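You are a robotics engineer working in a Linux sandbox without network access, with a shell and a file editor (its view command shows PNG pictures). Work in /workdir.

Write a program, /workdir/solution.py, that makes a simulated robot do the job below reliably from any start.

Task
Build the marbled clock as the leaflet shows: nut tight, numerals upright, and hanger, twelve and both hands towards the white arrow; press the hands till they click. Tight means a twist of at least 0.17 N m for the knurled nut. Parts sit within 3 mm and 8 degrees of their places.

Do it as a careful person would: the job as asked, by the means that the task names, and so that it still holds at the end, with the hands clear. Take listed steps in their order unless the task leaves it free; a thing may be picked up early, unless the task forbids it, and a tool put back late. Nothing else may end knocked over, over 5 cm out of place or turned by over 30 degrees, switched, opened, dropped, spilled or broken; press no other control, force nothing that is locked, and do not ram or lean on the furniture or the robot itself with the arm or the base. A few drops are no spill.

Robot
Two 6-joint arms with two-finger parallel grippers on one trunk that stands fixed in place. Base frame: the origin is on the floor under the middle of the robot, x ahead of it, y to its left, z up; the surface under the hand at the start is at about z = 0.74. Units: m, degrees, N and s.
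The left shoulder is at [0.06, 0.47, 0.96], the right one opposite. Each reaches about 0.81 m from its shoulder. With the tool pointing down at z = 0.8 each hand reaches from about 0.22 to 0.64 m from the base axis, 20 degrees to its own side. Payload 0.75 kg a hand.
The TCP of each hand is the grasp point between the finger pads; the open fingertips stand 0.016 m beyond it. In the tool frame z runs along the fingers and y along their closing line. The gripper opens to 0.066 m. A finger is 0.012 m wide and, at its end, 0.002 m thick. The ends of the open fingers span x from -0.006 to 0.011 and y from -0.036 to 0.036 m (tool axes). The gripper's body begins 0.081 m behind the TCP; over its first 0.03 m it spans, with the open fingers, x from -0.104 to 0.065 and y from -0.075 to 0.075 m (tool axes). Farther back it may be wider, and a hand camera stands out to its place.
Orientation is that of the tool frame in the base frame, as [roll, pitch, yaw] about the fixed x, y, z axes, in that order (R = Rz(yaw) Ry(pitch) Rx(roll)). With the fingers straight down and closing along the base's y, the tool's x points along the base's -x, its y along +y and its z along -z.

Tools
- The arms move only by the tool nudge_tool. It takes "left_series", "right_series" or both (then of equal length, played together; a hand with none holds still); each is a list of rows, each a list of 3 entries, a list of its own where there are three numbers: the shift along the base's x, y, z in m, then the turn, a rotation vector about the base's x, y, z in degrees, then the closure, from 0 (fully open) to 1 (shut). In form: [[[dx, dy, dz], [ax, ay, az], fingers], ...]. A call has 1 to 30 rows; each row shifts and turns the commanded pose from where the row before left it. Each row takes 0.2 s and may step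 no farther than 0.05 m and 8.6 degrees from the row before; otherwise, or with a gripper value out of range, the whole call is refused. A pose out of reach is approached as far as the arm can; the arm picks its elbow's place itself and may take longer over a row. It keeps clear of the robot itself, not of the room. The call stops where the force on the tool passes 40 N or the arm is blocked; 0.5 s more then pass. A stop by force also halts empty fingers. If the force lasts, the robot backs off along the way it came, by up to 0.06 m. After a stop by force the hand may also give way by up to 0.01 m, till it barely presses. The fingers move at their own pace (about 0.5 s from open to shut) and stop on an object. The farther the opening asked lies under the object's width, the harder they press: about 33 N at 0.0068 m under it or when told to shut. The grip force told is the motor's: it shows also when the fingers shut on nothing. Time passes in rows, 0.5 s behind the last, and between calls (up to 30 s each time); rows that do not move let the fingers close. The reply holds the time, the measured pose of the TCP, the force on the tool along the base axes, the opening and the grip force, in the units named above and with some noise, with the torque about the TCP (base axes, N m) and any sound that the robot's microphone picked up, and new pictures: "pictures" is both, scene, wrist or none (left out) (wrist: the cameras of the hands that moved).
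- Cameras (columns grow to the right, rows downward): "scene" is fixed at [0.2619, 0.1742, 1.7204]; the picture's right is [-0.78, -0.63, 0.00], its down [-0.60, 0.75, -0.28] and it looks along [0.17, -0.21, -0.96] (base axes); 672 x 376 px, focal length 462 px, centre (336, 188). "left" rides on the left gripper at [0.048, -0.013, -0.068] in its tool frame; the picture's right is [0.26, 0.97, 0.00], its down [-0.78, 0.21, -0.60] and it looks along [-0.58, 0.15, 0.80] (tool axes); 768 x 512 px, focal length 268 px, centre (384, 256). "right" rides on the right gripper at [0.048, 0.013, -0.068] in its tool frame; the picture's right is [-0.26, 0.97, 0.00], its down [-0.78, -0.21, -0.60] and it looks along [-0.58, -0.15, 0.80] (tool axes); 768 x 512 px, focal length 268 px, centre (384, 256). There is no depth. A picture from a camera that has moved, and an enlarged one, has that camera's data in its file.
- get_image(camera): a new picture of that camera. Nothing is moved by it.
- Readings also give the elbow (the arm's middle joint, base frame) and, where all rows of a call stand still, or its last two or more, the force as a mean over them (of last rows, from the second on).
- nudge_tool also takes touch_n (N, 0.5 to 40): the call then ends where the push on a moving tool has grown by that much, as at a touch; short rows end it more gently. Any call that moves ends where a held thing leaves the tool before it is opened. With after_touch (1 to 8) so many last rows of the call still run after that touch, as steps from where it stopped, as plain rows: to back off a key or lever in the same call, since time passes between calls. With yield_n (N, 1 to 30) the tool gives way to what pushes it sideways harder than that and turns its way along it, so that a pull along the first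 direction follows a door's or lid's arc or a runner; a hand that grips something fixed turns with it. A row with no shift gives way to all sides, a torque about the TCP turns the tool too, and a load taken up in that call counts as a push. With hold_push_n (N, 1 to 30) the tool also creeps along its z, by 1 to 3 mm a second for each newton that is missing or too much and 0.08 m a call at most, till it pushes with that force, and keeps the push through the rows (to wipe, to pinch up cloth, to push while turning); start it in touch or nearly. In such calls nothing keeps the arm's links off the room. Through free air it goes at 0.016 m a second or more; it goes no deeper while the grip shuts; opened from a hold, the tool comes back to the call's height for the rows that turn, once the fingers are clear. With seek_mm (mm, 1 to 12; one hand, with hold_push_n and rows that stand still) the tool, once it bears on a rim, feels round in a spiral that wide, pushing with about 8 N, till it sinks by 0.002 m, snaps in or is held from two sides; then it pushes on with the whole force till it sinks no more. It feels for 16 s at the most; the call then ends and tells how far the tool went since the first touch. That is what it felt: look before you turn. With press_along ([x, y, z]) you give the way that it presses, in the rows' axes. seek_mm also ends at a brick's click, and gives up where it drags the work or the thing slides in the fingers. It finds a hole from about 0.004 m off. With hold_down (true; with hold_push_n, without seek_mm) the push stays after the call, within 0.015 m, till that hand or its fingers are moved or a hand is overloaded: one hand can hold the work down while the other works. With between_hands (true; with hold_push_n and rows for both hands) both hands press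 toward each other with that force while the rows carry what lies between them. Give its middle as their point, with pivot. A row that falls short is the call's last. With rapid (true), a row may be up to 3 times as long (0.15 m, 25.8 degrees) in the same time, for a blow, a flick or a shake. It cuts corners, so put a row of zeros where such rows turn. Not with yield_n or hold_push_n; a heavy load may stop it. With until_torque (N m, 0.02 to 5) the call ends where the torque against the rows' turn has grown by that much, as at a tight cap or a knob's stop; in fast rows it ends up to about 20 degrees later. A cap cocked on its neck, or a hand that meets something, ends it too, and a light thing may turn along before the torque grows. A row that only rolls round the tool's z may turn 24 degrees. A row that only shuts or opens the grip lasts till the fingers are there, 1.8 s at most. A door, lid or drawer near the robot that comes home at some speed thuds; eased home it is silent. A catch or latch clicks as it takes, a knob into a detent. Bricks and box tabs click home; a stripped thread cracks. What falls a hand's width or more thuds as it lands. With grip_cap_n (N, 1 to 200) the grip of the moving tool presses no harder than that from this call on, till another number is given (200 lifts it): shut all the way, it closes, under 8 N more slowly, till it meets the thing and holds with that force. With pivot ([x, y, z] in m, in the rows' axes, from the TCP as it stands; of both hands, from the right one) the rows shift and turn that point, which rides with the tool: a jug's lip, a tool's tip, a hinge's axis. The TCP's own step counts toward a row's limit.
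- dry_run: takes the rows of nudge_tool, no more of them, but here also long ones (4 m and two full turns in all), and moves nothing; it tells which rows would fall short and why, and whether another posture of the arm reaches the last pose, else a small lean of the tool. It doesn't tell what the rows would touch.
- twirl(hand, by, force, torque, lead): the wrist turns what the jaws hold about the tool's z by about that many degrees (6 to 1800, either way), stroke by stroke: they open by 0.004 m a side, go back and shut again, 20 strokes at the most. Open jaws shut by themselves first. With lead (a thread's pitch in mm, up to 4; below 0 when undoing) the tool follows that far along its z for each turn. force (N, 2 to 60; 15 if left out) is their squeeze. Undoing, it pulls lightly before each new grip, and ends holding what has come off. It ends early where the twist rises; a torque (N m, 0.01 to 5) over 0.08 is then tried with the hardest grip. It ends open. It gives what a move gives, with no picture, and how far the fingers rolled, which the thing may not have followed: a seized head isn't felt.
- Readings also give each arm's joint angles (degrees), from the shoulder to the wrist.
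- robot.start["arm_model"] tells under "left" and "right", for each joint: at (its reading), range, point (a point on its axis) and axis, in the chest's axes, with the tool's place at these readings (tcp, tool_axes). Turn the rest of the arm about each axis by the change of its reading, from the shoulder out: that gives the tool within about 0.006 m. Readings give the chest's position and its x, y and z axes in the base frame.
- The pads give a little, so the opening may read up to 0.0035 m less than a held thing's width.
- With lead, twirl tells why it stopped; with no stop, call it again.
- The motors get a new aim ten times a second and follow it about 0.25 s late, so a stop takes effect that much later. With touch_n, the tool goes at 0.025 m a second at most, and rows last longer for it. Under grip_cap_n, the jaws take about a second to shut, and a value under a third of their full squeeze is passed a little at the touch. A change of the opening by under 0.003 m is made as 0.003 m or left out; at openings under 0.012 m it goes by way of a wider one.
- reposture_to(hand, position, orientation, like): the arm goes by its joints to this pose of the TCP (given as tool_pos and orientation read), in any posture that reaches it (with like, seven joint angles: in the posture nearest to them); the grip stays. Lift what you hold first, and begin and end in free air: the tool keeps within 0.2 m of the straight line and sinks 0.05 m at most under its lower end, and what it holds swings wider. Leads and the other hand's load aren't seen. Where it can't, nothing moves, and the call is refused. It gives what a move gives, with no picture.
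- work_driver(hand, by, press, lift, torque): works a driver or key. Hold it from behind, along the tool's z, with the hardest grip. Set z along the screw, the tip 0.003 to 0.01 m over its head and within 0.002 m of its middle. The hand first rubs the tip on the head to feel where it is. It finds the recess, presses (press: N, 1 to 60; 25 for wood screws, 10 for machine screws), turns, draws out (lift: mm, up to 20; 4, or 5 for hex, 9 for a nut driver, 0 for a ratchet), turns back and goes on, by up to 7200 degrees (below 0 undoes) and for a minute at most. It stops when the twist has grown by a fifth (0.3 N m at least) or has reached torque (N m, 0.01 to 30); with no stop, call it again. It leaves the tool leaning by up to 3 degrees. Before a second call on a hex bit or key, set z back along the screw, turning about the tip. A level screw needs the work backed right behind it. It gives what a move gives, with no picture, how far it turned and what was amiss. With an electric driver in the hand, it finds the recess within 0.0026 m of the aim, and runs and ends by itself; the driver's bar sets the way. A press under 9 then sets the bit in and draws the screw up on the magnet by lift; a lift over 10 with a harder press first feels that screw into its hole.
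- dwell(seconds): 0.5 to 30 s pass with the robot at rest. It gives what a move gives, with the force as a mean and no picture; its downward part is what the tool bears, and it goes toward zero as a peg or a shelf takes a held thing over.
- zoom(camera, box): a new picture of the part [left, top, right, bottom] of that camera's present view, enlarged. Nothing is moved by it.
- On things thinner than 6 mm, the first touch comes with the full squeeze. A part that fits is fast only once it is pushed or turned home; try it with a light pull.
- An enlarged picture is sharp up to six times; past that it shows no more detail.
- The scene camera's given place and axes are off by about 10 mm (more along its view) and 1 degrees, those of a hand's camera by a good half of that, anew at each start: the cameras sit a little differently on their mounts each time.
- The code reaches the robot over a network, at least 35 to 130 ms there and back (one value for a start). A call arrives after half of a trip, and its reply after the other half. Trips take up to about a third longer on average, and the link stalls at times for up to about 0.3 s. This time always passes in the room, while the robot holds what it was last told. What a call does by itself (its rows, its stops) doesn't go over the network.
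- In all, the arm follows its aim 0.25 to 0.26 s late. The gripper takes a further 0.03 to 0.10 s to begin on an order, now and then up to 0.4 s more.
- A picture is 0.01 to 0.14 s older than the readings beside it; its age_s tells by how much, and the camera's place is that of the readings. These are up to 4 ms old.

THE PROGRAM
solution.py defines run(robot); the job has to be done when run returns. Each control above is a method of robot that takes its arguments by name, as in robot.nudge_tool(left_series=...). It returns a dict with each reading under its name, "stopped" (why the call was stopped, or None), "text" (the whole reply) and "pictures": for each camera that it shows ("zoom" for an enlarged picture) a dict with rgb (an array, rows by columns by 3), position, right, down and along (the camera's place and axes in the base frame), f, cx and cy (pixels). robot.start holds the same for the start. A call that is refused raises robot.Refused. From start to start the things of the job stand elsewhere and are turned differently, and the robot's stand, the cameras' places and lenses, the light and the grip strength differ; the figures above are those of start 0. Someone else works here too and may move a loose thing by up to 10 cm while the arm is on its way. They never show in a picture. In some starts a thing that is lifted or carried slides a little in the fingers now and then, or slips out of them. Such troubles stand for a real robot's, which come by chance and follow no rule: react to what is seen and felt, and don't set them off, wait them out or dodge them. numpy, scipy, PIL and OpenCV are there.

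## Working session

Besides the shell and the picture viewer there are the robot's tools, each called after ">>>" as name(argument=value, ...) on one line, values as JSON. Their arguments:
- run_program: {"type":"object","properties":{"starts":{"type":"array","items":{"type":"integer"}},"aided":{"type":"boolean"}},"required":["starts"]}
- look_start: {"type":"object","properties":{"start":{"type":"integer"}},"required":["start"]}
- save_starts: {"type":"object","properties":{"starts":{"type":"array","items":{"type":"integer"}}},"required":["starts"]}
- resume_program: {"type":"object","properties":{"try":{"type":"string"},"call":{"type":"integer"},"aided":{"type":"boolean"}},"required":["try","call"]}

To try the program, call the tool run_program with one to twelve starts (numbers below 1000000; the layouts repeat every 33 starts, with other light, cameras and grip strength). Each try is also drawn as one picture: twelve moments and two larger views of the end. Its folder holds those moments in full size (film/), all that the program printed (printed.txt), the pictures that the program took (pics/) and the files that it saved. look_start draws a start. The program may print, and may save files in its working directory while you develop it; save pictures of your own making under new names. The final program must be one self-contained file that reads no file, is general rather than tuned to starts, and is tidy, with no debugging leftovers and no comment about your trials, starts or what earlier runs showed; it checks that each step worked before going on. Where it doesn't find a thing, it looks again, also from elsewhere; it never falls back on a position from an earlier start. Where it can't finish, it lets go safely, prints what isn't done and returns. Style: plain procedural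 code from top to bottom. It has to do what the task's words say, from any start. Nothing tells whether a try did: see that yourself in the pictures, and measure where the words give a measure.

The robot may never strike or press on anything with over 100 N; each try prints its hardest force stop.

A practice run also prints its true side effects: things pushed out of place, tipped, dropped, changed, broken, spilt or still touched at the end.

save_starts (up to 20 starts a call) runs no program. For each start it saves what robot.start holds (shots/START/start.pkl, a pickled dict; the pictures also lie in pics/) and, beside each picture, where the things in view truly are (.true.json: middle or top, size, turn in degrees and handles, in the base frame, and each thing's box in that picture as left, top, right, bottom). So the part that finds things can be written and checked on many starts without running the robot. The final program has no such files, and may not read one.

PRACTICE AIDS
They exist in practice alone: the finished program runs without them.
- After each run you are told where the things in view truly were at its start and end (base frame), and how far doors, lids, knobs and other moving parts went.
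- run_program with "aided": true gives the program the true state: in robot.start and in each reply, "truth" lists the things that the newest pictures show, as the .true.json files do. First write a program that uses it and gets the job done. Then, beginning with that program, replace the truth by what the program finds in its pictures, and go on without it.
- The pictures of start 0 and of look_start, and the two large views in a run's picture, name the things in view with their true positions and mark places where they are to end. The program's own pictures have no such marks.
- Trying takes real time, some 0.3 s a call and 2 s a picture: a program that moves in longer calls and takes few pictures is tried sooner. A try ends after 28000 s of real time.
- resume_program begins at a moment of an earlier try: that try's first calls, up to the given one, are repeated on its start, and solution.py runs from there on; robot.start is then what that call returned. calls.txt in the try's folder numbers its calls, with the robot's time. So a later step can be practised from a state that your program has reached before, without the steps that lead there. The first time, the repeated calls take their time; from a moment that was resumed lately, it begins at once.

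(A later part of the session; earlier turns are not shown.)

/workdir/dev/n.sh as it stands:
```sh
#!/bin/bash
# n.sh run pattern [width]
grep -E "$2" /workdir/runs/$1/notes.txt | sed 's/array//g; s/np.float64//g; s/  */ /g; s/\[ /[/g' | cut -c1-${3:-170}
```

>>> resume_program(try="031_start24", call=220, aided=true)

```text
start 24: the program ran to its end; ended at 771 s after 403 calls; force stops 0; side effects: none; picture: runs/032_start24/film.png
truly, at the start (base frame, m): clock hanger middle [0.605, -0.135, 0.761], turned -90.0 degrees; rubber washer middle [0.605, -0.2, 0.761], turned 90.0 degrees; marbled clock face middle [0.5, 0.205, 0.786], turned -65.0 degrees; numeral twelve peg middle [0.439, -0.245, 0.76], turned -21.0 degrees; numeral three peg middle [0.395, -0.269, 0.76], turned 160.0 degrees; numeral six peg middle [0.656, -0.08, 0.76], turned 163.0 degrees; numeral nine peg middle [0.376, -0.078, 0.76], turned -36.0 degrees; knurled nut middle [0.547, -0.246, 0.756], turned -53.0 degrees; hour hand middle [0.406, 0.12, 0.756], turned -163.0 degrees; minute hand middle [0.38, 0.048, 0.757], turned -119.0 degrees; clock movement middle [0.5, 0.0, 0.78], turned -90.0 degrees; green lesson board middle [0.5, 0.0, 0.761], turned -90.0 degrees; thin pin middle [0.386, 0.385, 0.774], turned 90.0 degrees; thick pin middle [0.424, 0.386, 0.774], turned 90.0 degrees; thick pin middle [0.465, 0.386, 0.774], turned 90.0 degrees; thick pin middle [0.385, 0.424, 0.774], turned 90.0 degrees
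truly, at the end (base frame, m): clock hanger middle [0.514, 0.0, 0.77], turned -90.0 degrees; rubber washer middle [0.5, -0.001, 0.772], turned 83.0 degrees; marbled clock face middle [0.499, 0.202, 0.786], turned -64.0 degrees; numeral twelve peg middle [0.439, -0.245, 0.76], turned -21.0 degrees; numeral three peg middle [0.395, -0.269, 0.76], turned 160.0 degrees; numeral six peg middle [0.656, -0.08, 0.76], turned 163.0 degrees; numeral nine peg middle [0.376, -0.078, 0.76], turned -36.0 degrees; knurled nut middle [0.547, -0.246, 0.756], turned -53.0 degrees; minute hand middle [0.38, 0.048, 0.757], turned -119.0 degrees; thick pin middle [0.465, 0.386, 0.774], turned 90.0 degrees; thick pin middle [0.424, 0.386, 0.774], turned 90.0 degrees; thin pin middle [0.386, 0.385, 0.774], turned 90.0 degrees; pin block middle [0.445, 0.405, 0.753], turned -90.0 degrees; guide peg middle [0.424, 0.425, 0.765], turned 90.0 degrees; clamp knob middle [0.585, 0.405, 0.749], turned 90.0 degrees; green lesson board middle [0.5, 0.0, 0.761], turned -90.0 degrees
```

```bash
cd /workdir && ls runs | tail -4; dev/n.sh 032_start24 trial 220; grep -n TRIALS solution.py; cat src/p1_geom.py src/p2_move.py
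```

```text
031_start27
031_start4
031_start8
032_start24
 376.3 trial 8 3 0 err [1.1 -0.5 1.5] 12.8 12.8 (True, ([0.8, -0.1, 3.7, -4.6, -1.1, 0. ]))
 396.4 trial 14 3 0 err [0.4 0.8 -0.6] 13.0 12.8 (True, ([1.5, -0.2, 8.5, -7.5, -0.9, 1.1]))
 418.0 trial 8 1.5 0 err [0.1 1.1 0. ] 12.8 12.8 (True, ([1.5, -0.2, 4.6, -4.3, -0.5, 0.2]))
 440.4 trial 14 1.5 0 err [0.7 -0.6 1.4] 13.4 13.2 (True, ([0.7, -0.6, 1. , -2.2, 0.1, -0.5]))
 459.8 trial 8 5 0 err [1. 0.7 0.8] 12.8 12.8 (True, ([0.6, 0.3, 3.8, -6.5, -0.8, 0.4]))
 484.6 trial 14 5 0 err [1.7 0.1 1.8] 13.0 12.8 (True, ([1.2, -0.5, 5.8, -6.4, -3.3, 0.7]))
 507.7 trial 8 3 1.5 err [0.7 1. 2.3] 12.8 12.8 (True, ([1.5, -0.1, 2.3, -3.7, -0.1, 1.2]))
 526.4 trial 14 3 1.5 err [0.6 0.7 -0.9] 13.0 13.0 (True, ([2.7, -0.8, 4.7, -10.2, -2.4, 0.5]))
 549.2 trial 8 3 -1.5 err [0.9 0.2 1.4] 12.8 12.8 (True, ([1.7, -0.2, 2.8, -3.8, -0.8, -0.3]))
 570.5 trial 14 3 -1.5 err [0.6 -0.6 1.6] 13.2 13.0 (True, ([1.3, -0.1, 4.6, -5.2, 0.4, -0.6]))
 582.7 trial 8 4.5 1.5 err [-0.5 1.9 -1.6] 0.0 0.0 
 596.8 trial 14 4.5 1.5 err [-1.1 1.2 -2.4] 0.0 0.0 
 617.6 trial 8 4.5 -1.5 err [0.1 -0.2 -0.8] 12.8 12.8 (True, ([0.9, -0.8, 2.8, -7.7, -6.4, -3.3]))
 638.7 trial 14 4.5 -1.5 err [0.7 1. -0.8] 12.8 12.8 (True, ([1.5, -0.7, 6.8, -6.4, -0.4, 0. ]))
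 654.2 trial 8 2 2 err [0.3 0.4 2.1] 0.0 0.0 
 666.9 trial 14 2 2 err [0.1 0.3 0.4] 0.0 0.0 
 677.4 trial 8 2 -2 err [0.9 -1. 2.2] 0.0 0.0 
 702.7 trial 14 2 -2 err [0.8 0.6 1.2] 13.2 13.0 (True, ([2.8, -0.3, 7.6, -6.8, -1.9, 0.8]))
 721.6 trial 0 2.5 0 err [0.7 0. 1. ] 12.8 12.8 (True, ([0.6, -0.3, 1.1, -1.8, -0.4, -0.1]))
 743.7 trial 0 2.5 1.5 err [2. 0.8 1.8] 12.6 12.6 (True, ([-0.9, -0.4, 0.1, -0.4, 0.5, -0.3]))
 765.9 trial 0 2.5 -1.5 err [1. 0. 1.3] 12.8 12.8 (True, ([-0.3, -0.4, -0.4, -0. , 0.2, -2.1]))
2086:TRIALS = [(r, d, a) for d, a in ((3, 0), (1.5, 0), (5, 0), (3, 1.5), (3, -1.5), (4.5, 1.5), (4.5, -1.5), (2, 2), (2, -2)) for r in (8, 14)] + [(0, 2.5, 0), (0, 2.5, 1.5), (0, 2.5, -1.5)]
2095:    for roll, depth, aside in TRIALS:
"""Builds the marbled clock with two arms.

Lengths are in mm and angles in degrees. Poses are 4 x 4 matrices in the board's frame: the origin
lies under the shaft, x points the way of the white arrow, and z is the height over the floor.
"""
import itertools
import re

import cv2
import numpy as np
from scipy import ndimage
from scipy.spatial.transform import Rotation
import pickle, time  #DEV


# ---------------------------------------------------------------- geometry

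def frame(rotation=np.eye(3), position=(0, 0, 0)):
    T = np.zeros(np.broadcast_shapes(np.shape(rotation)[:-2], np.shape(position)[:-1]) + (4, 4))
    T[..., :3, :3], T[..., :3, 3], T[..., 3, 3] = rotation, position, 1
    return T


def vector(*parts):
    return np.stack(np.broadcast_arrays(*parts), -1).astype(float)


def shift(x, y, z):
    return frame(position=vector(x, y, z))


def turn(axis, angle):
    """The pose turned by an angle about axis 0 (x), 1 (y) or 2 (z)."""
    c, s = np.cos(np.radians(angle)), np.sin(np.radians(angle))
    i, j = (axis + 1) % 3, (axis + 2) % 3
    T = np.zeros(np.shape(angle) + (4, 4))
    T[..., i, i], T[..., i, j], T[..., j, i], T[..., j, j] = c, -s, s, c
    T[..., axis, axis] = T[..., 3, 3] = 1
    return T


def twist(v):
    """The pose given by a shift v[:3] and a rotation vector v[3:]."""
    return frame(cv2.Rodrigues(np.radians(v[3:6], dtype=float))[0], v[:3])


def untwist(T):
    return np.r_[T[:3, 3], Rotation.from_matrix(T[:3, :3]).as_rotvec(degrees=True)]


def inverse(T):
    return np.linalg.inv(T)


def apply(T, points):
    """Carries points by a pose; with a stack of poses, by each of them."""
    offset = T[..., :3, 3] if np.ndim(points) == 1 else T[..., None, :3, 3]
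    return np.asarray(points) @ np.swapaxes(T[..., :3, :3], -1, -2) + offset


def raised(T, height):
    return shift(0, 0, height) @ T


def wrap(angle):
    return (angle + 180) % 360 - 180


def bearing(v):
    return np.degrees(np.arctan2(v[..., 1], v[..., 0]))


def slope(v):
    """The angle between a direction and straight up."""
    return np.degrees(np.arctan2(norm(v[..., :2]), v[..., 2]))


def norm(v):
    return np.linalg.norm(v, axis=-1)


def ring(radius, z, count=24, x=0.0, y=0.0):
    a = np.arange(count) * 2 * np.pi / count
    return np.c_[x + radius * np.cos(a), y + radius * np.sin(a), np.full(count, float(z))]


def rectangle(x0, x1, y0, y1, z):
    return np.array([[x0, y0, z], [x1, y0, z], [x1, y1, z], [x0, y1, z]], float)


# ---------------------------------------------------------------- the arms

SIDE = {'right': 1.0, 'left': -1.0}
OTHER = {'right': 'left', 'left': 'right'}
SHOULDER = {'right': np.array([60.0, -470.0, 960.0]), 'left': np.array([60.0, 470.0, 960.0])}
UPPER_ARM, FOREARM, HAND, KNEE = 305.85, 300.0, 199.7, 11.227
JOINT_LOW = np.array([-170, -100, 22, -165, 12, -169])
JOINT_HIGH = np.array([170, 70, 160, 165, 121, 169])
WIDEST = 66.0

STATE = {}   # the robot and the board's place
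ARM = {}     # per arm: readings, command, calibration
WORLD = {}   # per part: its pose as last seen


def arccos(x):
    return np.degrees(np.arccos(np.clip(x, -1, 1)))


def forward(hand, q):
    """The tool's pose in the base frame as the motors read it."""
    s, q = SIDE[hand], np.moveaxis(q, -1, 0)
    waist = turn(2, s * q[0])
    fore = waist @ turn(1, q[1] + q[2] - 90)
    T = fore @ turn(0, s * q[3]) @ turn(1, q[4]) @ turn(0, s * q[5]) @ turn(1, 90)
    upper = (waist @ turn(1, q[1] + KNEE))[..., :3, 2]
    T[..., :3, 3] = SHOULDER[hand] + UPPER_ARM * upper + FOREARM * fore[..., :3, 0] + HAND * T[..., :3, 2]
    return T


def backward(hand, T):
    """The joint angles for a tool pose in the base frame; out of reach, the arm is stretched."""
    s = SIDE[hand]
    wrist = T[..., :3, 3] - HAND * T[..., :3, 2] - SHOULDER[hand]
    d = norm(wrist)
    bend = arccos((d * d - UPPER_ARM ** 2 - FOREARM ** 2) / (2 * UPPER_ARM * FOREARM))
    rise = arccos((d * d + UPPER_ARM ** 2 - FOREARM ** 2) / (2 * UPPER_ARM * d))
    q1, q2 = slope(wrist) - rise - KNEE, bend + KNEE
    M = turn(1, 90 - q1 - q2) @ turn(2, -bearing(wrist)) @ T @ turn(1, -90)
    return vector(s * bearing(wrist), q1, q2, s * bearing(vector(-M[..., 2, 0], M[..., 1, 0])),
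                  arccos(M[..., 0, 0]), s * bearing(M[..., 0, [2, 1]]))


def arm_errors(hand, x):
    """Splits an arm's calibration into the stand's pose, the joints' offsets and the tool's offset."""
    stand = shift(*SHOULDER[hand]) @ twist(x[:6]) @ shift(*-SHOULDER[hand])
    return STATE['board_from_base'] @ stand, x[6:12], twist(x[12:18] + x[18:24])


def tool_at(hand, q, x=None):
    """Where the tool truly is, in the board's frame, when the motors read q."""
    stand, offsets, tool = arm_errors(hand, ARM[hand]['x'] if x is None else x)
    return stand @ forward(hand, q + offsets) @ tool


def joints_for(hand, T):
    """What the motors read when the tool truly is at T."""
    stand, offsets, tool = ARM[hand]['errors']
    return backward(hand, inverse(stand) @ T @ inverse(tool)) - offsets


def tool(hand):
    return tool_at(hand, ARM[hand]['q'])


TIP = np.array([3.5, 0.0, 16.0])   # the middle of the fingertips' edge in the tool's frame


def pinch(point, heading, lean):
    """The tool's pose with its fingertips at a point.

    The camera's side faces the heading, and the fingers lean that way; at a lean of 30 degrees the
    camera is straight over the fingertips.
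    """
    return frame(position=point) @ turn(2, heading) @ turn(1, -lean) @ turn(0, 180) @ shift(*-TIP)


def fingertips(T):
    return apply(T, TIP)


def finger_hull(opening, side, length=22.0):
    """The corners of the end of one finger in the tool's frame."""
    return np.array([[x, side * (opening / 2 + y), 16 - d] for d in (0, length)
                     for x in (-1.5 - 0.344 * d, 8.43 + 0.196 * d)
                     for y in (-0.07 + 0.091 * d, 1.59 + 0.449 * d)])


FINGER_ROOT = np.array([[x, y, z] for z, xs, ys in ((-18, (-13, 15), (5, 17)), (-27, (-18, 18), (7, 33)),
                                                    (-65, (-28, 25), (8, 60))) for x in xs for y in ys], float)


# ---------------------------------------------------------------- moving

# A joint stays put until its command has moved through this much slack, either way.
SLACK = np.array([0.18, 0.72, 0.35, 0.07, 0.1, 0.18])
SAG = np.array([0.0, -1.1, -0.4, 0.0, -0.3, 0.0])
TRAVEL_HEIGHT = 842.0


def read(reply):
    """Takes the readings of both arms from a reply."""
    for hand, arm in ARM.items():
        if hand + '_tool_pos' not in reply:
            continue
        rotation = Rotation.from_euler('xyz', reply[hand + '_orientation'], degrees=True).as_matrix()
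        arm['read'] = frame(rotation, np.array(reply[hand + '_tool_pos']) * 1000)
        arm['q'] = backward(hand, arm['read'])
        arm['opening'] = reply[hand + '_opening'] * 1000
        arm['squeeze'] = reply[hand + '_grip_force']
        arm['force'] = np.array(reply[hand + '_wrist_force'])
        if arm['holds'] and re.search('heard:.*(snap|click)', reply['text']):
            STATE['clicked'].add(arm['holds'])
    STATE['time'] = reply['time']  #DEV
    return reply


def rows_to(hand, goal):
    """The rows of nudge_tool that lead the joints' command to a goal; what rounding leaves over is carried on."""
    arm = ARM[hand]
    for count in itertools.count(1):
        poses = [forward(hand, q) for q in np.linspace(arm['command'], goal, count + 1)]
        if all(norm(step[:3]) < 45 and norm(step[3:]) < 8.3
               for step in (untwist(inverse(A) @ B) for A, B in zip(poses, poses[1:]))):
            break
    rows = []
    for T in poses[1:]:
        step = np.round(T[:3, 3] - arm['sent'][:3, 3], 1)
        rotation = np.round(untwist(T @ inverse(arm['sent']))[3:], 2)
        arm['sent'] = frame(twist(np.r_[0, 0, 0, rotation])[:3, :3] @ arm['sent'][:3, :3], arm['sent'][:3, 3] + step)
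        rows.append([list(step / 1000), list(rotation), float(1 - arm['asked'] / WIDEST)])
    arm['slack'] = np.clip(arm['slack'] + goal - arm['command'], -SLACK, SLACK)
    arm['command'] = goal
    return rows


def assume_command(hand, command, in_step):
    arm = ARM[hand]
    arm['command'], arm['sent'], arm['in_step'] = command, forward(hand, command), in_step


def send(hand, commands, free=True, **options):
    """Leads the joints' command through a list of values. A free move ends with nothing in the tool's way."""
    arm = ARM[hand]
    rows = [row for goal in commands for row in rows_to(hand, np.clip(goal, JOINT_LOW, JOINT_HIGH))]
    for first in range(0, len(rows), 30):
        reply = read(STATE['robot'].nudge_tool(**{hand + '_series': rows[first:first + 30]}, **options))
        trace('send', hand, reply, len(rows), options)  #DEV
        if reply['stopped']:
            assume_command(hand, arm['q'] + arm['lag'] + arm['slack'], False)
            return reply
    behind = arm['command'] - arm['slack'] - arm['q'] - arm['lag']
    if free and abs(behind).max() < 3:
        arm['lag'] += 0.7 * behind
    elif free:
        note('BEHIND', hand, behind, arm['q'])  #DEV
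        arm['in_step'] = False
    return reply


def commands_along(hand, path):
    """The commands that make the joints follow a path, with their slack taken up ahead of each move."""
    arm = ARM[hand]
    slack, last, commands = arm['slack'], arm['command'] - arm['lag'] - arm['slack'], []
    for q in path:
        step = q - last
        moving = abs(step) > 0.02
        slack = np.where(moving, np.sign(step) * SLACK, slack)
        last = np.where(moving, q, last)
        commands.append(last + arm['lag'] + slack)
    return commands


def line(hand, A, B, step):
    """The joint angles along the straight line from tool pose A to B, without A itself."""
    a, b = fingertips(A), fingertips(B)
    rotation = untwist(inverse(A) @ B)[3:]
    count = int(max(1, np.ceil(norm(b - a) / step), np.ceil(norm(rotation) / min(step, 8))))
    path = []
    for t in np.arange(1, count + 1) / count:
        R = (A @ twist(np.r_[0, 0, 0, rotation * t]))[:3, :3]
        path.append(joints_for(hand, frame(R, a + (b - a) * t - R @ TIP)))
    return path


def aim(hand):
    """The pose that the tool would have if nothing were in its way."""
    arm = ARM[hand]
    return tool_at(hand, arm['command'] - arm['lag'] - arm['slack'])


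def glide(hand, T, step=8.0, free=True, **options):
    """Moves straight to T by so many mm a row."""
    return send(hand, commands_along(hand, line(hand, aim(hand), T, step)), free, **options)


def set_posture(hand, q):
    """Goes to the joint angles q in free air and makes the command known again."""
    arm = ARM[hand]
    T = forward(hand, q + SAG)
    orientation = Rotation.from_matrix(T[:3, :3]).as_euler('xyz', degrees=True)
    try:
        reply = read(STATE['robot'].reposture_to(hand=hand, position=list(T[:3, 3] / 1000),
                                                 orientation=list(orientation), like=list(np.insert(q + SAG, 2, 0))))
    except STATE['robot'].Refused:
        note('REFUSED', hand, q)  #DEV
        return
    trace('posture', hand, reply)  #DEV
    assume_command(hand, q + SAG, True)
    arm['lag'] = SAG.copy()
    arm['slack'] = np.clip(q - arm['q'], -SLACK, SLACK)


def at_height(T, height):
    return raised(T, max(0.0, height - fingertips(T)[2]))


def off_leaflet(T):
    """The tool's pose drawn back as far as the gripper needs to pass the leaflet."""
    foot, half = STATE['leaflet']
    x, y, z = apply(inverse(foot) @ T, GRIPPER).T
    return shift(-((x + 12 - LEAFLET_LEAN * z) * (abs(y) < half + 20) * (z < 280)).max(initial=0), 0, 0) @ T


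def travel(hand, T, height=TRAVEL_HEIGHT):
    """Goes up, over everything on the table and straight down to T."""
    arm = ARM[hand]
    here = aim(hand)
    if norm(untwist(inverse(here) @ T)[3:]) < 12 and norm((fingertips(here) - fingertips(T))[:2]) < 10:
        return glide(hand, T, 15)
    over_here, over_there = at_height(here, height), at_height(T, height)
    path = line(hand, here, over_here, 20)
    if not arm['in_step']:
        send(hand, commands_along(hand, path))
        set_posture(hand, path[-1])
        path = path[-1:]
    start, goal = path[-1], joints_for(hand, over_there)
    path.append(start)
    count = int(np.ceil(abs((goal - start) / [4, 4, 5, 8, 8, 8]).max())) + 1
    for q in np.linspace(start, goal, count + 1)[1:]:
        between = tool_at(hand, q)
        clear = off_leaflet(at_height(between, height - 1))
        path.append(q if np.allclose(clear, between) else joints_for(hand, clear))
    if fingertips(T)[2] < height:
        path += [goal] + line(hand, over_there, T, 12)
    else:
        path[-1] = goal
    return send(hand, commands_along(hand, path))


def set_opening(hand, opening, free=True, **options):
    """Opens or shuts the fingers where the tool stands."""
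    ARM[hand]['asked'] = opening
    return send(hand, [ARM[hand]['command']], free, **options)


def miss(hand, T):
    """How far the fingertips are from where they would be at T."""
    return fingertips(T) - fingertips(tool(hand))


def trim(hand, T, tolerance=0.3, tries=4):
    """Brings the fingertips over their place in T by bending the wrist, which has the least slack."""
    arm = ARM[hand]
    for _ in range(tries):
        error = miss(hand, T)[:2]
        if norm(error) < tolerance:
            return True
        here = fingertips(tool(hand))
        J = np.array([fingertips(tool_at(hand, arm['q'] + 0.1 * e)) - here for e in np.eye(6)[3:5]]).T[:2] / 0.1
        q = arm['command'] - arm['lag'] - arm['slack']
        q[3:5] += np.linalg.solve(J.T @ J + 0.05 * np.eye(2), J.T @ error)
        send(hand, commands_along(hand, [q]))
    return norm(miss(hand, T)[:2]) < tolerance


def park(hand):
    """Swings an arm out to its own side, high over the table."""
    arm = ARM[hand]
    if arm['parked']:
        return
    q = np.array([-5.0, -9.0, 108.0, 0.0, 75.0, np.clip(arm['q'][5], -150, 150)])
    travel(hand, tool_at(hand, q), max(TRAVEL_HEIGHT + 40, min(fingertips(tool(hand))[2], 950)))
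    arm['parked'] = True


def use(hand):
    """Clears the table for one arm."""
    park(OTHER[hand])
    ARM[hand]['parked'] = False


STIFFNESS = np.array([43, 265, 227, 10.4, 37, 10.4])   # of the joints, in N m a radian


def yield_for(hand, point, force):
    """How far the joints' command must lead them for a point of the tool to push with a force."""
    q = ARM[hand]['q']
    here = apply(tool_at(hand, q), point)
    levers = np.array([apply(tool_at(hand, q + 0.1 * e), point) - here for e in np.eye(6)]) / np.radians(0.1) / 1000
    lead = np.degrees(levers @ force / STIFFNESS)
    return lead + np.clip(3 * lead, -SLACK, SLACK)
```

```bash
cd /workdir && cat src/p4_models.py src/p6_face.py src/p7_find.py
```

```text
# ---------------------------------------------------------------- the parts, and what stands in the way

def prism(corners, low, high):
    """A convex body whose outline is mirrored about its x axis."""
    return np.array([[x, side * y, z] for z in (low, high) for x, y in corners for side in (1, -1)], float)


def drum(radius, low, high, count=48, x=0.0, y=0.0):
    return np.vstack([ring(radius, low, count, x, y), ring(radius, high, count, x, y)])


def part(kind, colour, radius, half, bodies, holes=()):
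    """A part's origin is the middle of what the fingers take: so wide in radius and so high in half."""
    core = np.array([14.0 if kind == 'plate' else 0, 0, 0])
    skin = np.vstack([body.mean(0) + (body[::max(1, len(body) // 12)] - body.mean(0)) * share
                      for body in (bodies[:1] if kind == 'peg' else bodies) for share in (0.4, 0.85)])
    return {'kind': kind, 'colour': colour, 'radius': radius, 'half': half, 'bodies': bodies, 'holes': holes,
            'core': core, 'skin': skin}


def peg(colour):
    head = np.vstack([drum(10.5, -4.5, 3.7), ring(9.7, 4.5, 48)])
    stem = np.vstack([prism([(-4, 4), (4, 4)], -10, -4.5), rectangle(-2.5, 2.5, -2.5, 2.5, -11.5)])
    return part('peg', colour, 10.5, 4.5, [head, stem])


def pointer(colour, half, blade, holes):
    tail = [(-16, 3), (-5, 3)]
    return part('pointer', colour, 8.5, half,
                [drum(8.5, -half, half), prism(tail, -half, 2 - half), prism(blade, -half, 2 - half)], holes)


PARTS = {
    'hanger': part('plate', 'steel', 13, 1, [prism([(-13, 9), (-9, 13), (26, 13), (41, 7)], -1, 1)],
                   [(0, 4.6), (33, 3.2)]),
    'washer': part('ring', 'red', 15, 1.5, [drum(15, -1.5, 1.5)], [(0, 4.3)]),
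    'nut': part('ring', 'brass', 12.3, 4.5, [drum(12.5, -4.5, 4.5, 12)], [(0, 4.2)]),
    'twelve': peg('red'), 'three': peg('yellow'), 'six': peg('green'), 'nine': peg('orange'),
    'hour': pointer('black', 4, [(5, 3.5), (28, 5), (40, 0)], [(0, 2.7)]),
    'minute': pointer('white', 5.5, [(5, 2.45), (40.6, 3.5), (58, 0)], []),
    'face': part('face', 'blue', FACE_RADIUS, 4, [drum(FACE_RADIUS, -FACE_THICKNESS, 0)]),
}
PEGS = {'twelve': 0, 'three': -90, 'six': 180, 'nine': 90}   # the bearings of their sockets

FIXTURES = (
    [rectangle(-160, 160, -300, 300, BOARD), rectangle(-45, 45, -45, 45, 765), rectangle(-28, 28, -28, 28, 769),
     ring(4, 794), ring(2.6, SHAFT_TOP), rectangle(6, 34, -284, -123, 762), ring(37, 782, 24, 0, 205),
     rectangle(85, 125, -142, -128, 760), rectangle(98, 112, -207, -193, 760),
     rectangle(-145, 105, -560, -335, 790), rectangle(138, 450, -600, -338, 826), rectangle(-300, 400, 325, 640, 810)]
    + [ring(8, POST_TOP, 12, x, y) for x in (-46.5, 46.5) for y in (-46.5, 46.5)])
MAP_CORNER = np.array([-450, -650])
LEAFLET_LEAN = 0.36


def bodies_at(name, T):
    return [apply(T, body) for body in PARTS[name]['bodies']]


def height_map(without=()):
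    """The height of whatever stands on the table, mm by mm."""
    heights = np.full((1300, 1000), TABLE, np.float32)
    bodies = FIXTURES + [body for name, T in WORLD.items() if name not in without for body in bodies_at(name, T)]
    foot, half = STATE['leaflet']
    bodies += [apply(foot, rectangle(LEAFLET_LEAN * h, 250, -half, half, h + 5)) for h in range(0, 265, 5)]
    for body in sorted(bodies, key=lambda body: body[:, 2].max()):
        paint(heights, body[:, :2] - MAP_CORNER, body[:, 2].max())
    return heights


def widened(heights, radius):
    return cv2.dilate(heights, cv2.getStructuringElement(cv2.MORPH_ELLIPSE, (2 * radius + 1, 2 * radius + 1)))


def height_under(heights, points):
    column, row = np.moveaxis(np.round(points[..., :2] - MAP_CORNER).astype(int), -1, 0)
    return heights[np.clip(row, 0, heights.shape[0] - 1), np.clip(column, 0, heights.shape[1] - 1)]


# ---------------------------------------------------------------- choosing poses of the tool

# Points on the gripper's body: its rail, the block on its back, the camera and the wrist.
GRIPPER = np.array([[x, y, z] for xs, ys, z in (
    ((-28, 4, 36), range(-75, 76, 25), -81), ((-28, 36), (-75, 75), -120), ((-80, -55), (-25, 0, 25), -81),
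    ((-104,), (-25, 0, 25), -90), ((-104,), (-25, 25), -125), ((48,), (-22, 22), -62), ((68,), (-22, 22), -75),
    ((-45, 45), (-45, 45), -200)) for x in xs for y in ys], float)


def finger_points(shut, wide):
    """Points on the fingers' ends all the way between two openings, and on their roots."""
    ends = [[x, side * y, 16 - d] for d in (0, 3, 7, 12, 18, 26) for side in (1, -1)
            for x in np.linspace(-1.5 - 0.344 * d, 8.43 + 0.196 * d, 3)
            for y in (shut / 2 + 1, wide / 2 + 1.59 + 0.449 * d)]
    roots = [(np.minimum(FINGER_ROOT, 42) + [0, wide / 2, 0]) * [1, side, 1] for side in (1, -1)]
    return np.array(ends), np.vstack(roots)


def effort(hand, T):
    """How badly some tool poses suit an arm: stretched it aims poorly; out of its reach this is infinite."""
    q = joints_for(hand, T)
    margin = np.minimum(q - JOINT_LOW, JOINT_HIGH - q)[..., [0, 3, 4, 5]].min(-1)
    elbow = q[..., 2] + min(0, ARM[hand]['x'][8])
    corners = apply(forward(hand, q), np.vstack([GRIPPER, TIP]))
    off_stand = np.maximum(corners[..., 0] - 192, corners[..., 2] - 851).min(-1) > 0
    off_shoulder = norm(corners[..., :2] - SHOULDER[hand][:2]).min(-1) > 190
    cost = (np.maximum(70 - elbow, 0) / 22) ** 2 + (np.maximum(14 - margin, 0) / 10) ** 2
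    cost += np.maximum(q[..., 1] - 65, 0) ** 2 / 3
    within = (margin > 3) & (elbow > 30) & (q[..., 2] < 150) & (q[..., 1] > -95) & (q[..., 1] < 69)
    return np.where(within & off_stand & off_shoulder, cost, np.inf)


def viewpoints(point, height, sideways=(0,), hands=tuple(SIDE), heading=None):
    """An arm and its poses, side by side with the fingertips at a height, for looking down at a point."""
    headings, leans = (a.ravel() for a in np.meshgrid(np.arange(0, 360, 10.0), (20, 30, 40, 50)))
    back = (height - 690) * (0.31 + (leans - 30) / 64)
    T = np.array([shift(*point[:2], height) @ turn(2, headings) @ pinch(vector(-back, y, 0), 0, leans)
                  for y in sideways])
    clear = (apply(T, GRIPPER)[..., 2] - height_under(height_map(), apply(T, GRIPPER))).min(-1) > 30
    choices = []
    for hand in hands:
        cost = np.where(clear, effort(hand, T), np.inf).max(0) + ((leans - 30) / 15) ** 2 + 0.7 * ARM[hand]['parked']
        if heading is None:
            cost += abs(joints_for(hand, T[0]) - ARM[hand]['q']).max(-1) / 150
        else:
            cost += abs(wrap(headings - heading)) / 30
        choices.append((cost.min(), hand, T[:, cost.argmin()]))
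    cost, hand, poses = min(choices, key=lambda choice: choice[0])
    return hand, list(poses) if np.isfinite(cost) else []


def calibrate_arm(hand):
    """Finds the camera's seat on the hand, then the arm's errors from a few views of the board."""
    use(hand)
    side = SIDE[hand]

    def visit(x, y, height, heading):
        for T in viewpoints((x, y * side), height, hands=[hand], heading=heading * side)[1]:
            travel(hand, T)

    for place in ((-50, -100, 900, 0), (100, -100, 880, 40), (-60, -230, 880, -40), (100, 60, 880, 0)):
        visit(*place)
        if calibrate_mount(hand):
            break
    fitted = 0
    for place in 2 * ((-20, -60, 990, 0), (0, -80, 980, 45), (0, -40, 900, 90), (30, 0, 860, -20), (0, 0, 960, -30)):
        visit(*place)
        view = snap(hand)
        if calibrate(view):
            fitted += 1
            if fitted == 1:
                balance_colours(view)
        if fitted == 4:
            return True
    return False


def zoom_on(hand, points):
    """An enlarged picture of some points, as the hand's camera sees them now."""
    pixels = project(dict(ARM[hand]['lens'], camera=tool(hand) @ ARM[hand]['mount']), points)
    low, high = pixels.min(0), pixels.max(0)
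    k = np.clip(((high - low) / [3, 2]).max() * 1.25 + 6, 43, 255)
    middle = np.clip((low + high) / 2, [1.5 * k, k], [768 - 1.5 * k, 512 - k])
    return snap(hand, [int(v) for v in np.r_[middle - [1.5 * k, k], middle + [1.5 * k, k]]])


# ---------------------------------------------------------------- seeing the face

FACE_DETAIL = np.vstack([SOCKET_RIMS, round_rim(SOCKET_HALF, 0, 16, hole=True)])


def marbled(view):
    """Where a view is blue, with the white veins filled in."""
    size = int(3 * view['f'] / (view['camera'][2, 3] - FACE_TOP)) + 1
    return ~grown(~grown(blueness(blur(view['rgb'], 0.8)) > 0.5, size), size)


def covered(view):
    """Where a view shows the shaft or a small part whose place is known."""
    poses = {name: T for name, T in WORLD.items() if name != 'face'}
    if view['held'] not in (None, 'face'):
        poses[view['held']] = tool(view['hand']) @ ARM[view['hand']]['grip']
    mask = np.zeros(view['hidden'].shape, np.uint8)
    for body in [body for name, T in poses.items() for body in bodies_at(name, T)] + [drum(4.5, 769, SHAFT_TOP)]:
        if body[:, 2].max() > FACE_TOP or not STATE['face_on']:
            paint(mask, project(view, body))
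    return grown(mask, 4)


def fit_face(view, expected, spread, any_turn=False):
    """Finds the pose of the face's upper side near where it is expected; None if it isn't there."""
    view, guess = dict(view, hidden=view['hidden'] | covered(view)), expected
    prior = np.diag(1 / np.asarray(spread, float) ** 2)
    scale = view['f'] / (view['camera'][2, 3] - guess[2, 3])
    steps = np.arange(-110, 111, 4.0)
    X = vector(steps[:, None], steps, 0)
    disc = (norm(X) < FACE_RADIUS).astype(np.float32)
    v = match_regions(marbled(view), view['hidden'] == 0, lambda v: project(view, apply(guess @ twist(v), X)),
                      lambda sigma, v: blur(disc, sigma / scale / 4), np.zeros(6), prior, (12, 6, 3))
    light = np.clip((view['rgb'][..., 2] - 40) / 60, 0, 1)
    for reach in (8, 5, 3, 2):
        if reach == 5:
            turns = turn(2, np.arange(-45, 45, 0.5) if any_turn else np.arange(-8, 8.1, 0.5))
            pixels = project(view, apply(guess @ twist(v) @ turns, ring(SOCKET_RADIUS, 0, 4)))
            shade = blur(np.maximum(light, view['hidden']), 2 * scale)
            best = turns[(sample(shade, pixels, 1).sum(1) + 0.3 * abs(turns[:, 1, 0])).argmin()]
            guess, v = guess @ best, untwist(inverse(best) @ twist(v) @ best)
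        T = guess @ twist(v)
        found = [rim_edges(view, moved_rims(rims, T), view['camera'], reach, image)
                 for rims, image in ((FACE_RIM, None), (FACE_DETAIL, light))[:1 + (reach < 8)]]
        points, edges, normals = (np.vstack(both) for both in zip(*found))
        points = apply(inverse(T), points)

        def misfit(v):
            return ((project(view, apply(guess @ twist(v), points)) - edges) * normals).sum(1)

        v, _ = solve_pose(misfit, v, prior, reach / 5)
    T, radii = guess @ twist(v), norm(points)[abs(misfit(v)) < 0.8]
    sockets_seen = (abs(radii - SOCKET_RADIUS) < 8).sum() >= 6
    note('face', untwist(T), (radii > 75).sum(), (abs(radii - SOCKET_RADIUS) < 8).sum(), len(points))  #DEV
    if ((radii > 75) | (radii < 10)).sum() < 18 or any_turn and not sockets_seen:
        return None
    return T if sockets_seen else T @ turn(2, bearing((inverse(T) @ expected)[:3, 0]))


# ---------------------------------------------------------------- finding the parts on the table

TINTS = {'yellow': -88, 'orange': -73, 'brass': -84}
TWINS = {'three': 'nine', 'nine': 'three'}
SURVEYS = (([(x, y) for y in (-160, 130) for x in (-110, 110)[::1 if y < 0 else -1]], 940, 0),
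           ([(x, y) for x in (-130, 20, 170) for y in (-250, -90, 70, 230)], 880, 60),
           ([(x, y) for x in (150, 0, -150) for y in (200, 0, -200)], 900, -70))


def tint_doubt(name, colours):
    """How far the hue of some pixels is from that of a part which has others of like colour."""
    if PARTS[name]['colour'] not in TINTS:
        return 0.0
    return abs(bearing(np.median(vector(*chroma(colours)), axis=0)) - TINTS[PARTS[name]['colour']]) / 15


def spots_in(view, name):
    """Places where a view of the table has a patch of a part's colour, each with a doubt that it is that part."""
    part = PARTS[name]
    if name == 'face':
        mask = marbled(view)
    else:
        mask = (colour_mask(view, name) > 0.7) & ~covered(view)
    depth = cv2.distanceTransform(mask.astype(np.uint8), cv2.DIST_L2, 3)
    labels, count = ndimage.label(~grown(~grown(mask, 2), 2) if part['kind'] == 'pointer' else depth > 1.2)
    spots = []
    for k, box in enumerate(ndimage.find_objects(labels)):
        rows, columns = np.nonzero(labels[box] == k + 1)
        rows, columns = rows + box[0].start, columns + box[1].start
        if depth[rows, columns].max() < 3:
            continue
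        x, y, _ = on_level(view, [columns.mean(), rows.mean()], BOARD)
        on_face = STATE['face_on'] and np.hypot(x, y) < FACE_RADIUS + 10
        level = 786 if name == 'face' or on_face else 757 if abs(x) < 165 and abs(y) < 305 else 747
        points = on_level(view, np.c_[columns, rows], level)
        middle = points[depth[rows, columns].argmax()] if part['kind'] == 'pointer' else points.mean(0)
        size = sorted(cv2.minAreaRect(np.float32(points[:, :2]))[1], reverse=True)
        doubt = abs(np.log((np.array(size) + 1) / (np.ptp(np.vstack(part['bodies']), axis=0)[:2] + 1))) @ [3, 1.5]
        doubt += tint_doubt(name, view['rgb'][rows, columns]) + (abs(middle[:2]).max() < 45 or on_face)
        doubt += max(-185 - middle[0], middle[0] - 235, abs(middle[1]) - 305, 0) / 10
        spots.append((doubt, middle))
    return spots


def place_leaflet(views):
    """Finds the line on which the leaflet's slanting front stands, and where along it the leaflet is."""
    edges = [np.minimum(norm(vector(*np.gradient(blur(view['rgb'].mean(-1), 1)))), 5) - 2.5 for view in views]

    def evidence(feet, ys):
        pixels = [project(view, apply(feet, vector(0, ys, 0))) for view in views]
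        seen = [sample(view['hidden'], p, 1) == 0 for view, p in zip(views, pixels)]
        return sum(sample(np.float32(image), p) * s for image, p, s in zip(edges, pixels, seen)) / (sum(seen) + 0.1)

    feet = (shift(np.arange(175, 250, 1.0), 0, TABLE)[:, None] @ turn(2, np.arange(-10, 10.1, 0.5))).reshape(-1, 4, 4)
    scores = evidence(feet, np.arange(-110, 111, 3)).mean(1)
    foot = feet[scores.argmax()]
    along = evidence(foot @ shift(np.arange(-5, 4), 0, 0), np.arange(-370, 371)).max(0)
    middle = np.convolve(along, np.ones(421), 'valid').argmax() - 160
    note('leaflet', untwist(foot @ shift(-3, middle, 0)), scores.max(), 0)  #DEV
    if scores.max() > 1.2:
        STATE['leaflet'] = foot @ shift(-3, middle, 0), 222


def views_of(point, height, sideways=(0,), heading=None, radius=None):
    """Goes and looks at a point of the table; with a radius, the views are enlarged to so much about it."""
    hand, poses = viewpoints(point, height, sideways, heading=heading)
    views = []
    for T in poses:
        use(hand)
        ARM[hand]['asked'] = WIDEST
        travel(hand, T)
        view = look(hand)
        views.append(view if radius is None else zoom_on(hand, point + ring(radius, 0)))
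    return views


def inspect_face(around):
    """Looks at the face from near by and enters its pose."""
    for heading in (None, 90, -90):
        for view in views_of(around, 900, heading=heading):
            spots = [middle for doubt, middle in spots_in(view, 'face') if doubt < 2 and norm(middle - around) < 70]
            guess = shift(*(spots[0] if spots else around))
            for spread in ([15, 15, 15, 8, 8, 3], [3, 3, 3, 3, 3, 2]):
                guess = None if guess is None else fit_face(view, guess, spread, any_turn=True)
            if guess is not None:
                WORLD['face'] = guess @ turn(2, -90 * round(bearing(guess[:3, 0]) / 90))
                return


def inspect(name, around):
    """Looks closely at a place from two sides and enters the part there, or a missing one of like colour."""
    WORLD.pop(name, None)
    if name == 'face':
        return inspect_face(around)
    DEV['tag'] = 'inspect_' + name  #DEV
    views = views_of(around, 850, (-50, 50), radius={'plate': 45, 'pointer': 55}.get(PARTS[name]['kind'], 28))
    if len(views) < 2:
        return
    alike = [other for other in PARTS if PARTS[other]['colour'] in TINTS and other not in WORLD]
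    fits = []
    for other in alike if name in alike else [name]:
        T, score = search_part(other, views, around)
        colours = sample(views[0]['rgb'], project(views[0], apply(T, PARTS[other]['skin']))[None])[0]
        fits.append((score > 0, score - 0.1 * tint_doubt(other, colours), other, T))
    there, score, name, T = max(fits, key=lambda fit: fit[:2])
    if not there or any(norm(T[:3, 3] - known[:3, 3]) < 4 for other, known in WORLD.items() if other != 'face'):
        return
    if name in PEGS:
        T, match = read_numeral(name, views, T)
        if name in TWINS and read_numeral(TWINS[name], views, T)[1] > max(match + 0.1, 0.8):
            if TWINS[name] in WORLD:
                WORLD[name] = WORLD[TWINS[name]]
            name, T = TWINS[name], read_numeral(TWINS[name], views, T)[0]
    WORLD[name] = T


def find(names, near=None):
    """Looks for parts about a place, then all over the table, then again from other sides."""
    for places, height, heading in (() if near is None else (([near], 920, None),)) + SURVEYS:
        DEV['tag'] = 'survey'  #DEV
        views = [view for place in places
                 for view in views_of(place, height, (0,) if len(places) > 1 else (-45, 45), heading)]
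        if not WORLD:
            place_leaflet(views)
        for name in names:
            tried = []
            while name not in WORLD and len(tried) < 4:
                spots = [spot for view in views for spot in spots_in(view, name)
                         if spot[0] < (2.5 if len(places) == 1 else 4) and all(norm(spot[1] - p) > 20 for p in tried)]
                if not spots:
                    break
                tried.append(min(spots, key=lambda spot: spot[0])[1])
                note('try', name, tried[-1], min(spot[0] for spot in spots))  #DEV
                inspect(name, tried[-1])
        if all(name in WORLD for name in names):
            return True
    return False


def forget_moved(names):
    """Looks over the table and forgets those parts whose colour no longer shows where they were."""
    DEV['tag'] = 'moved'  #DEV
    views = [view for place in SURVEYS[0][0] for view in views_of(place, SURVEYS[0][1], heading=0)]
    for name in set(names) & set(WORLD):
        skin = apply(WORLD[name], PARTS[name]['skin'])
        cover = [sample(np.float32(colour_mask(view, name) > 0.7), project(view, skin)[None]).mean() for view in views]
        note('cover', name, np.array(cover))  #DEV
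        if max(cover) < 0.5:
            del WORLD[name]
```

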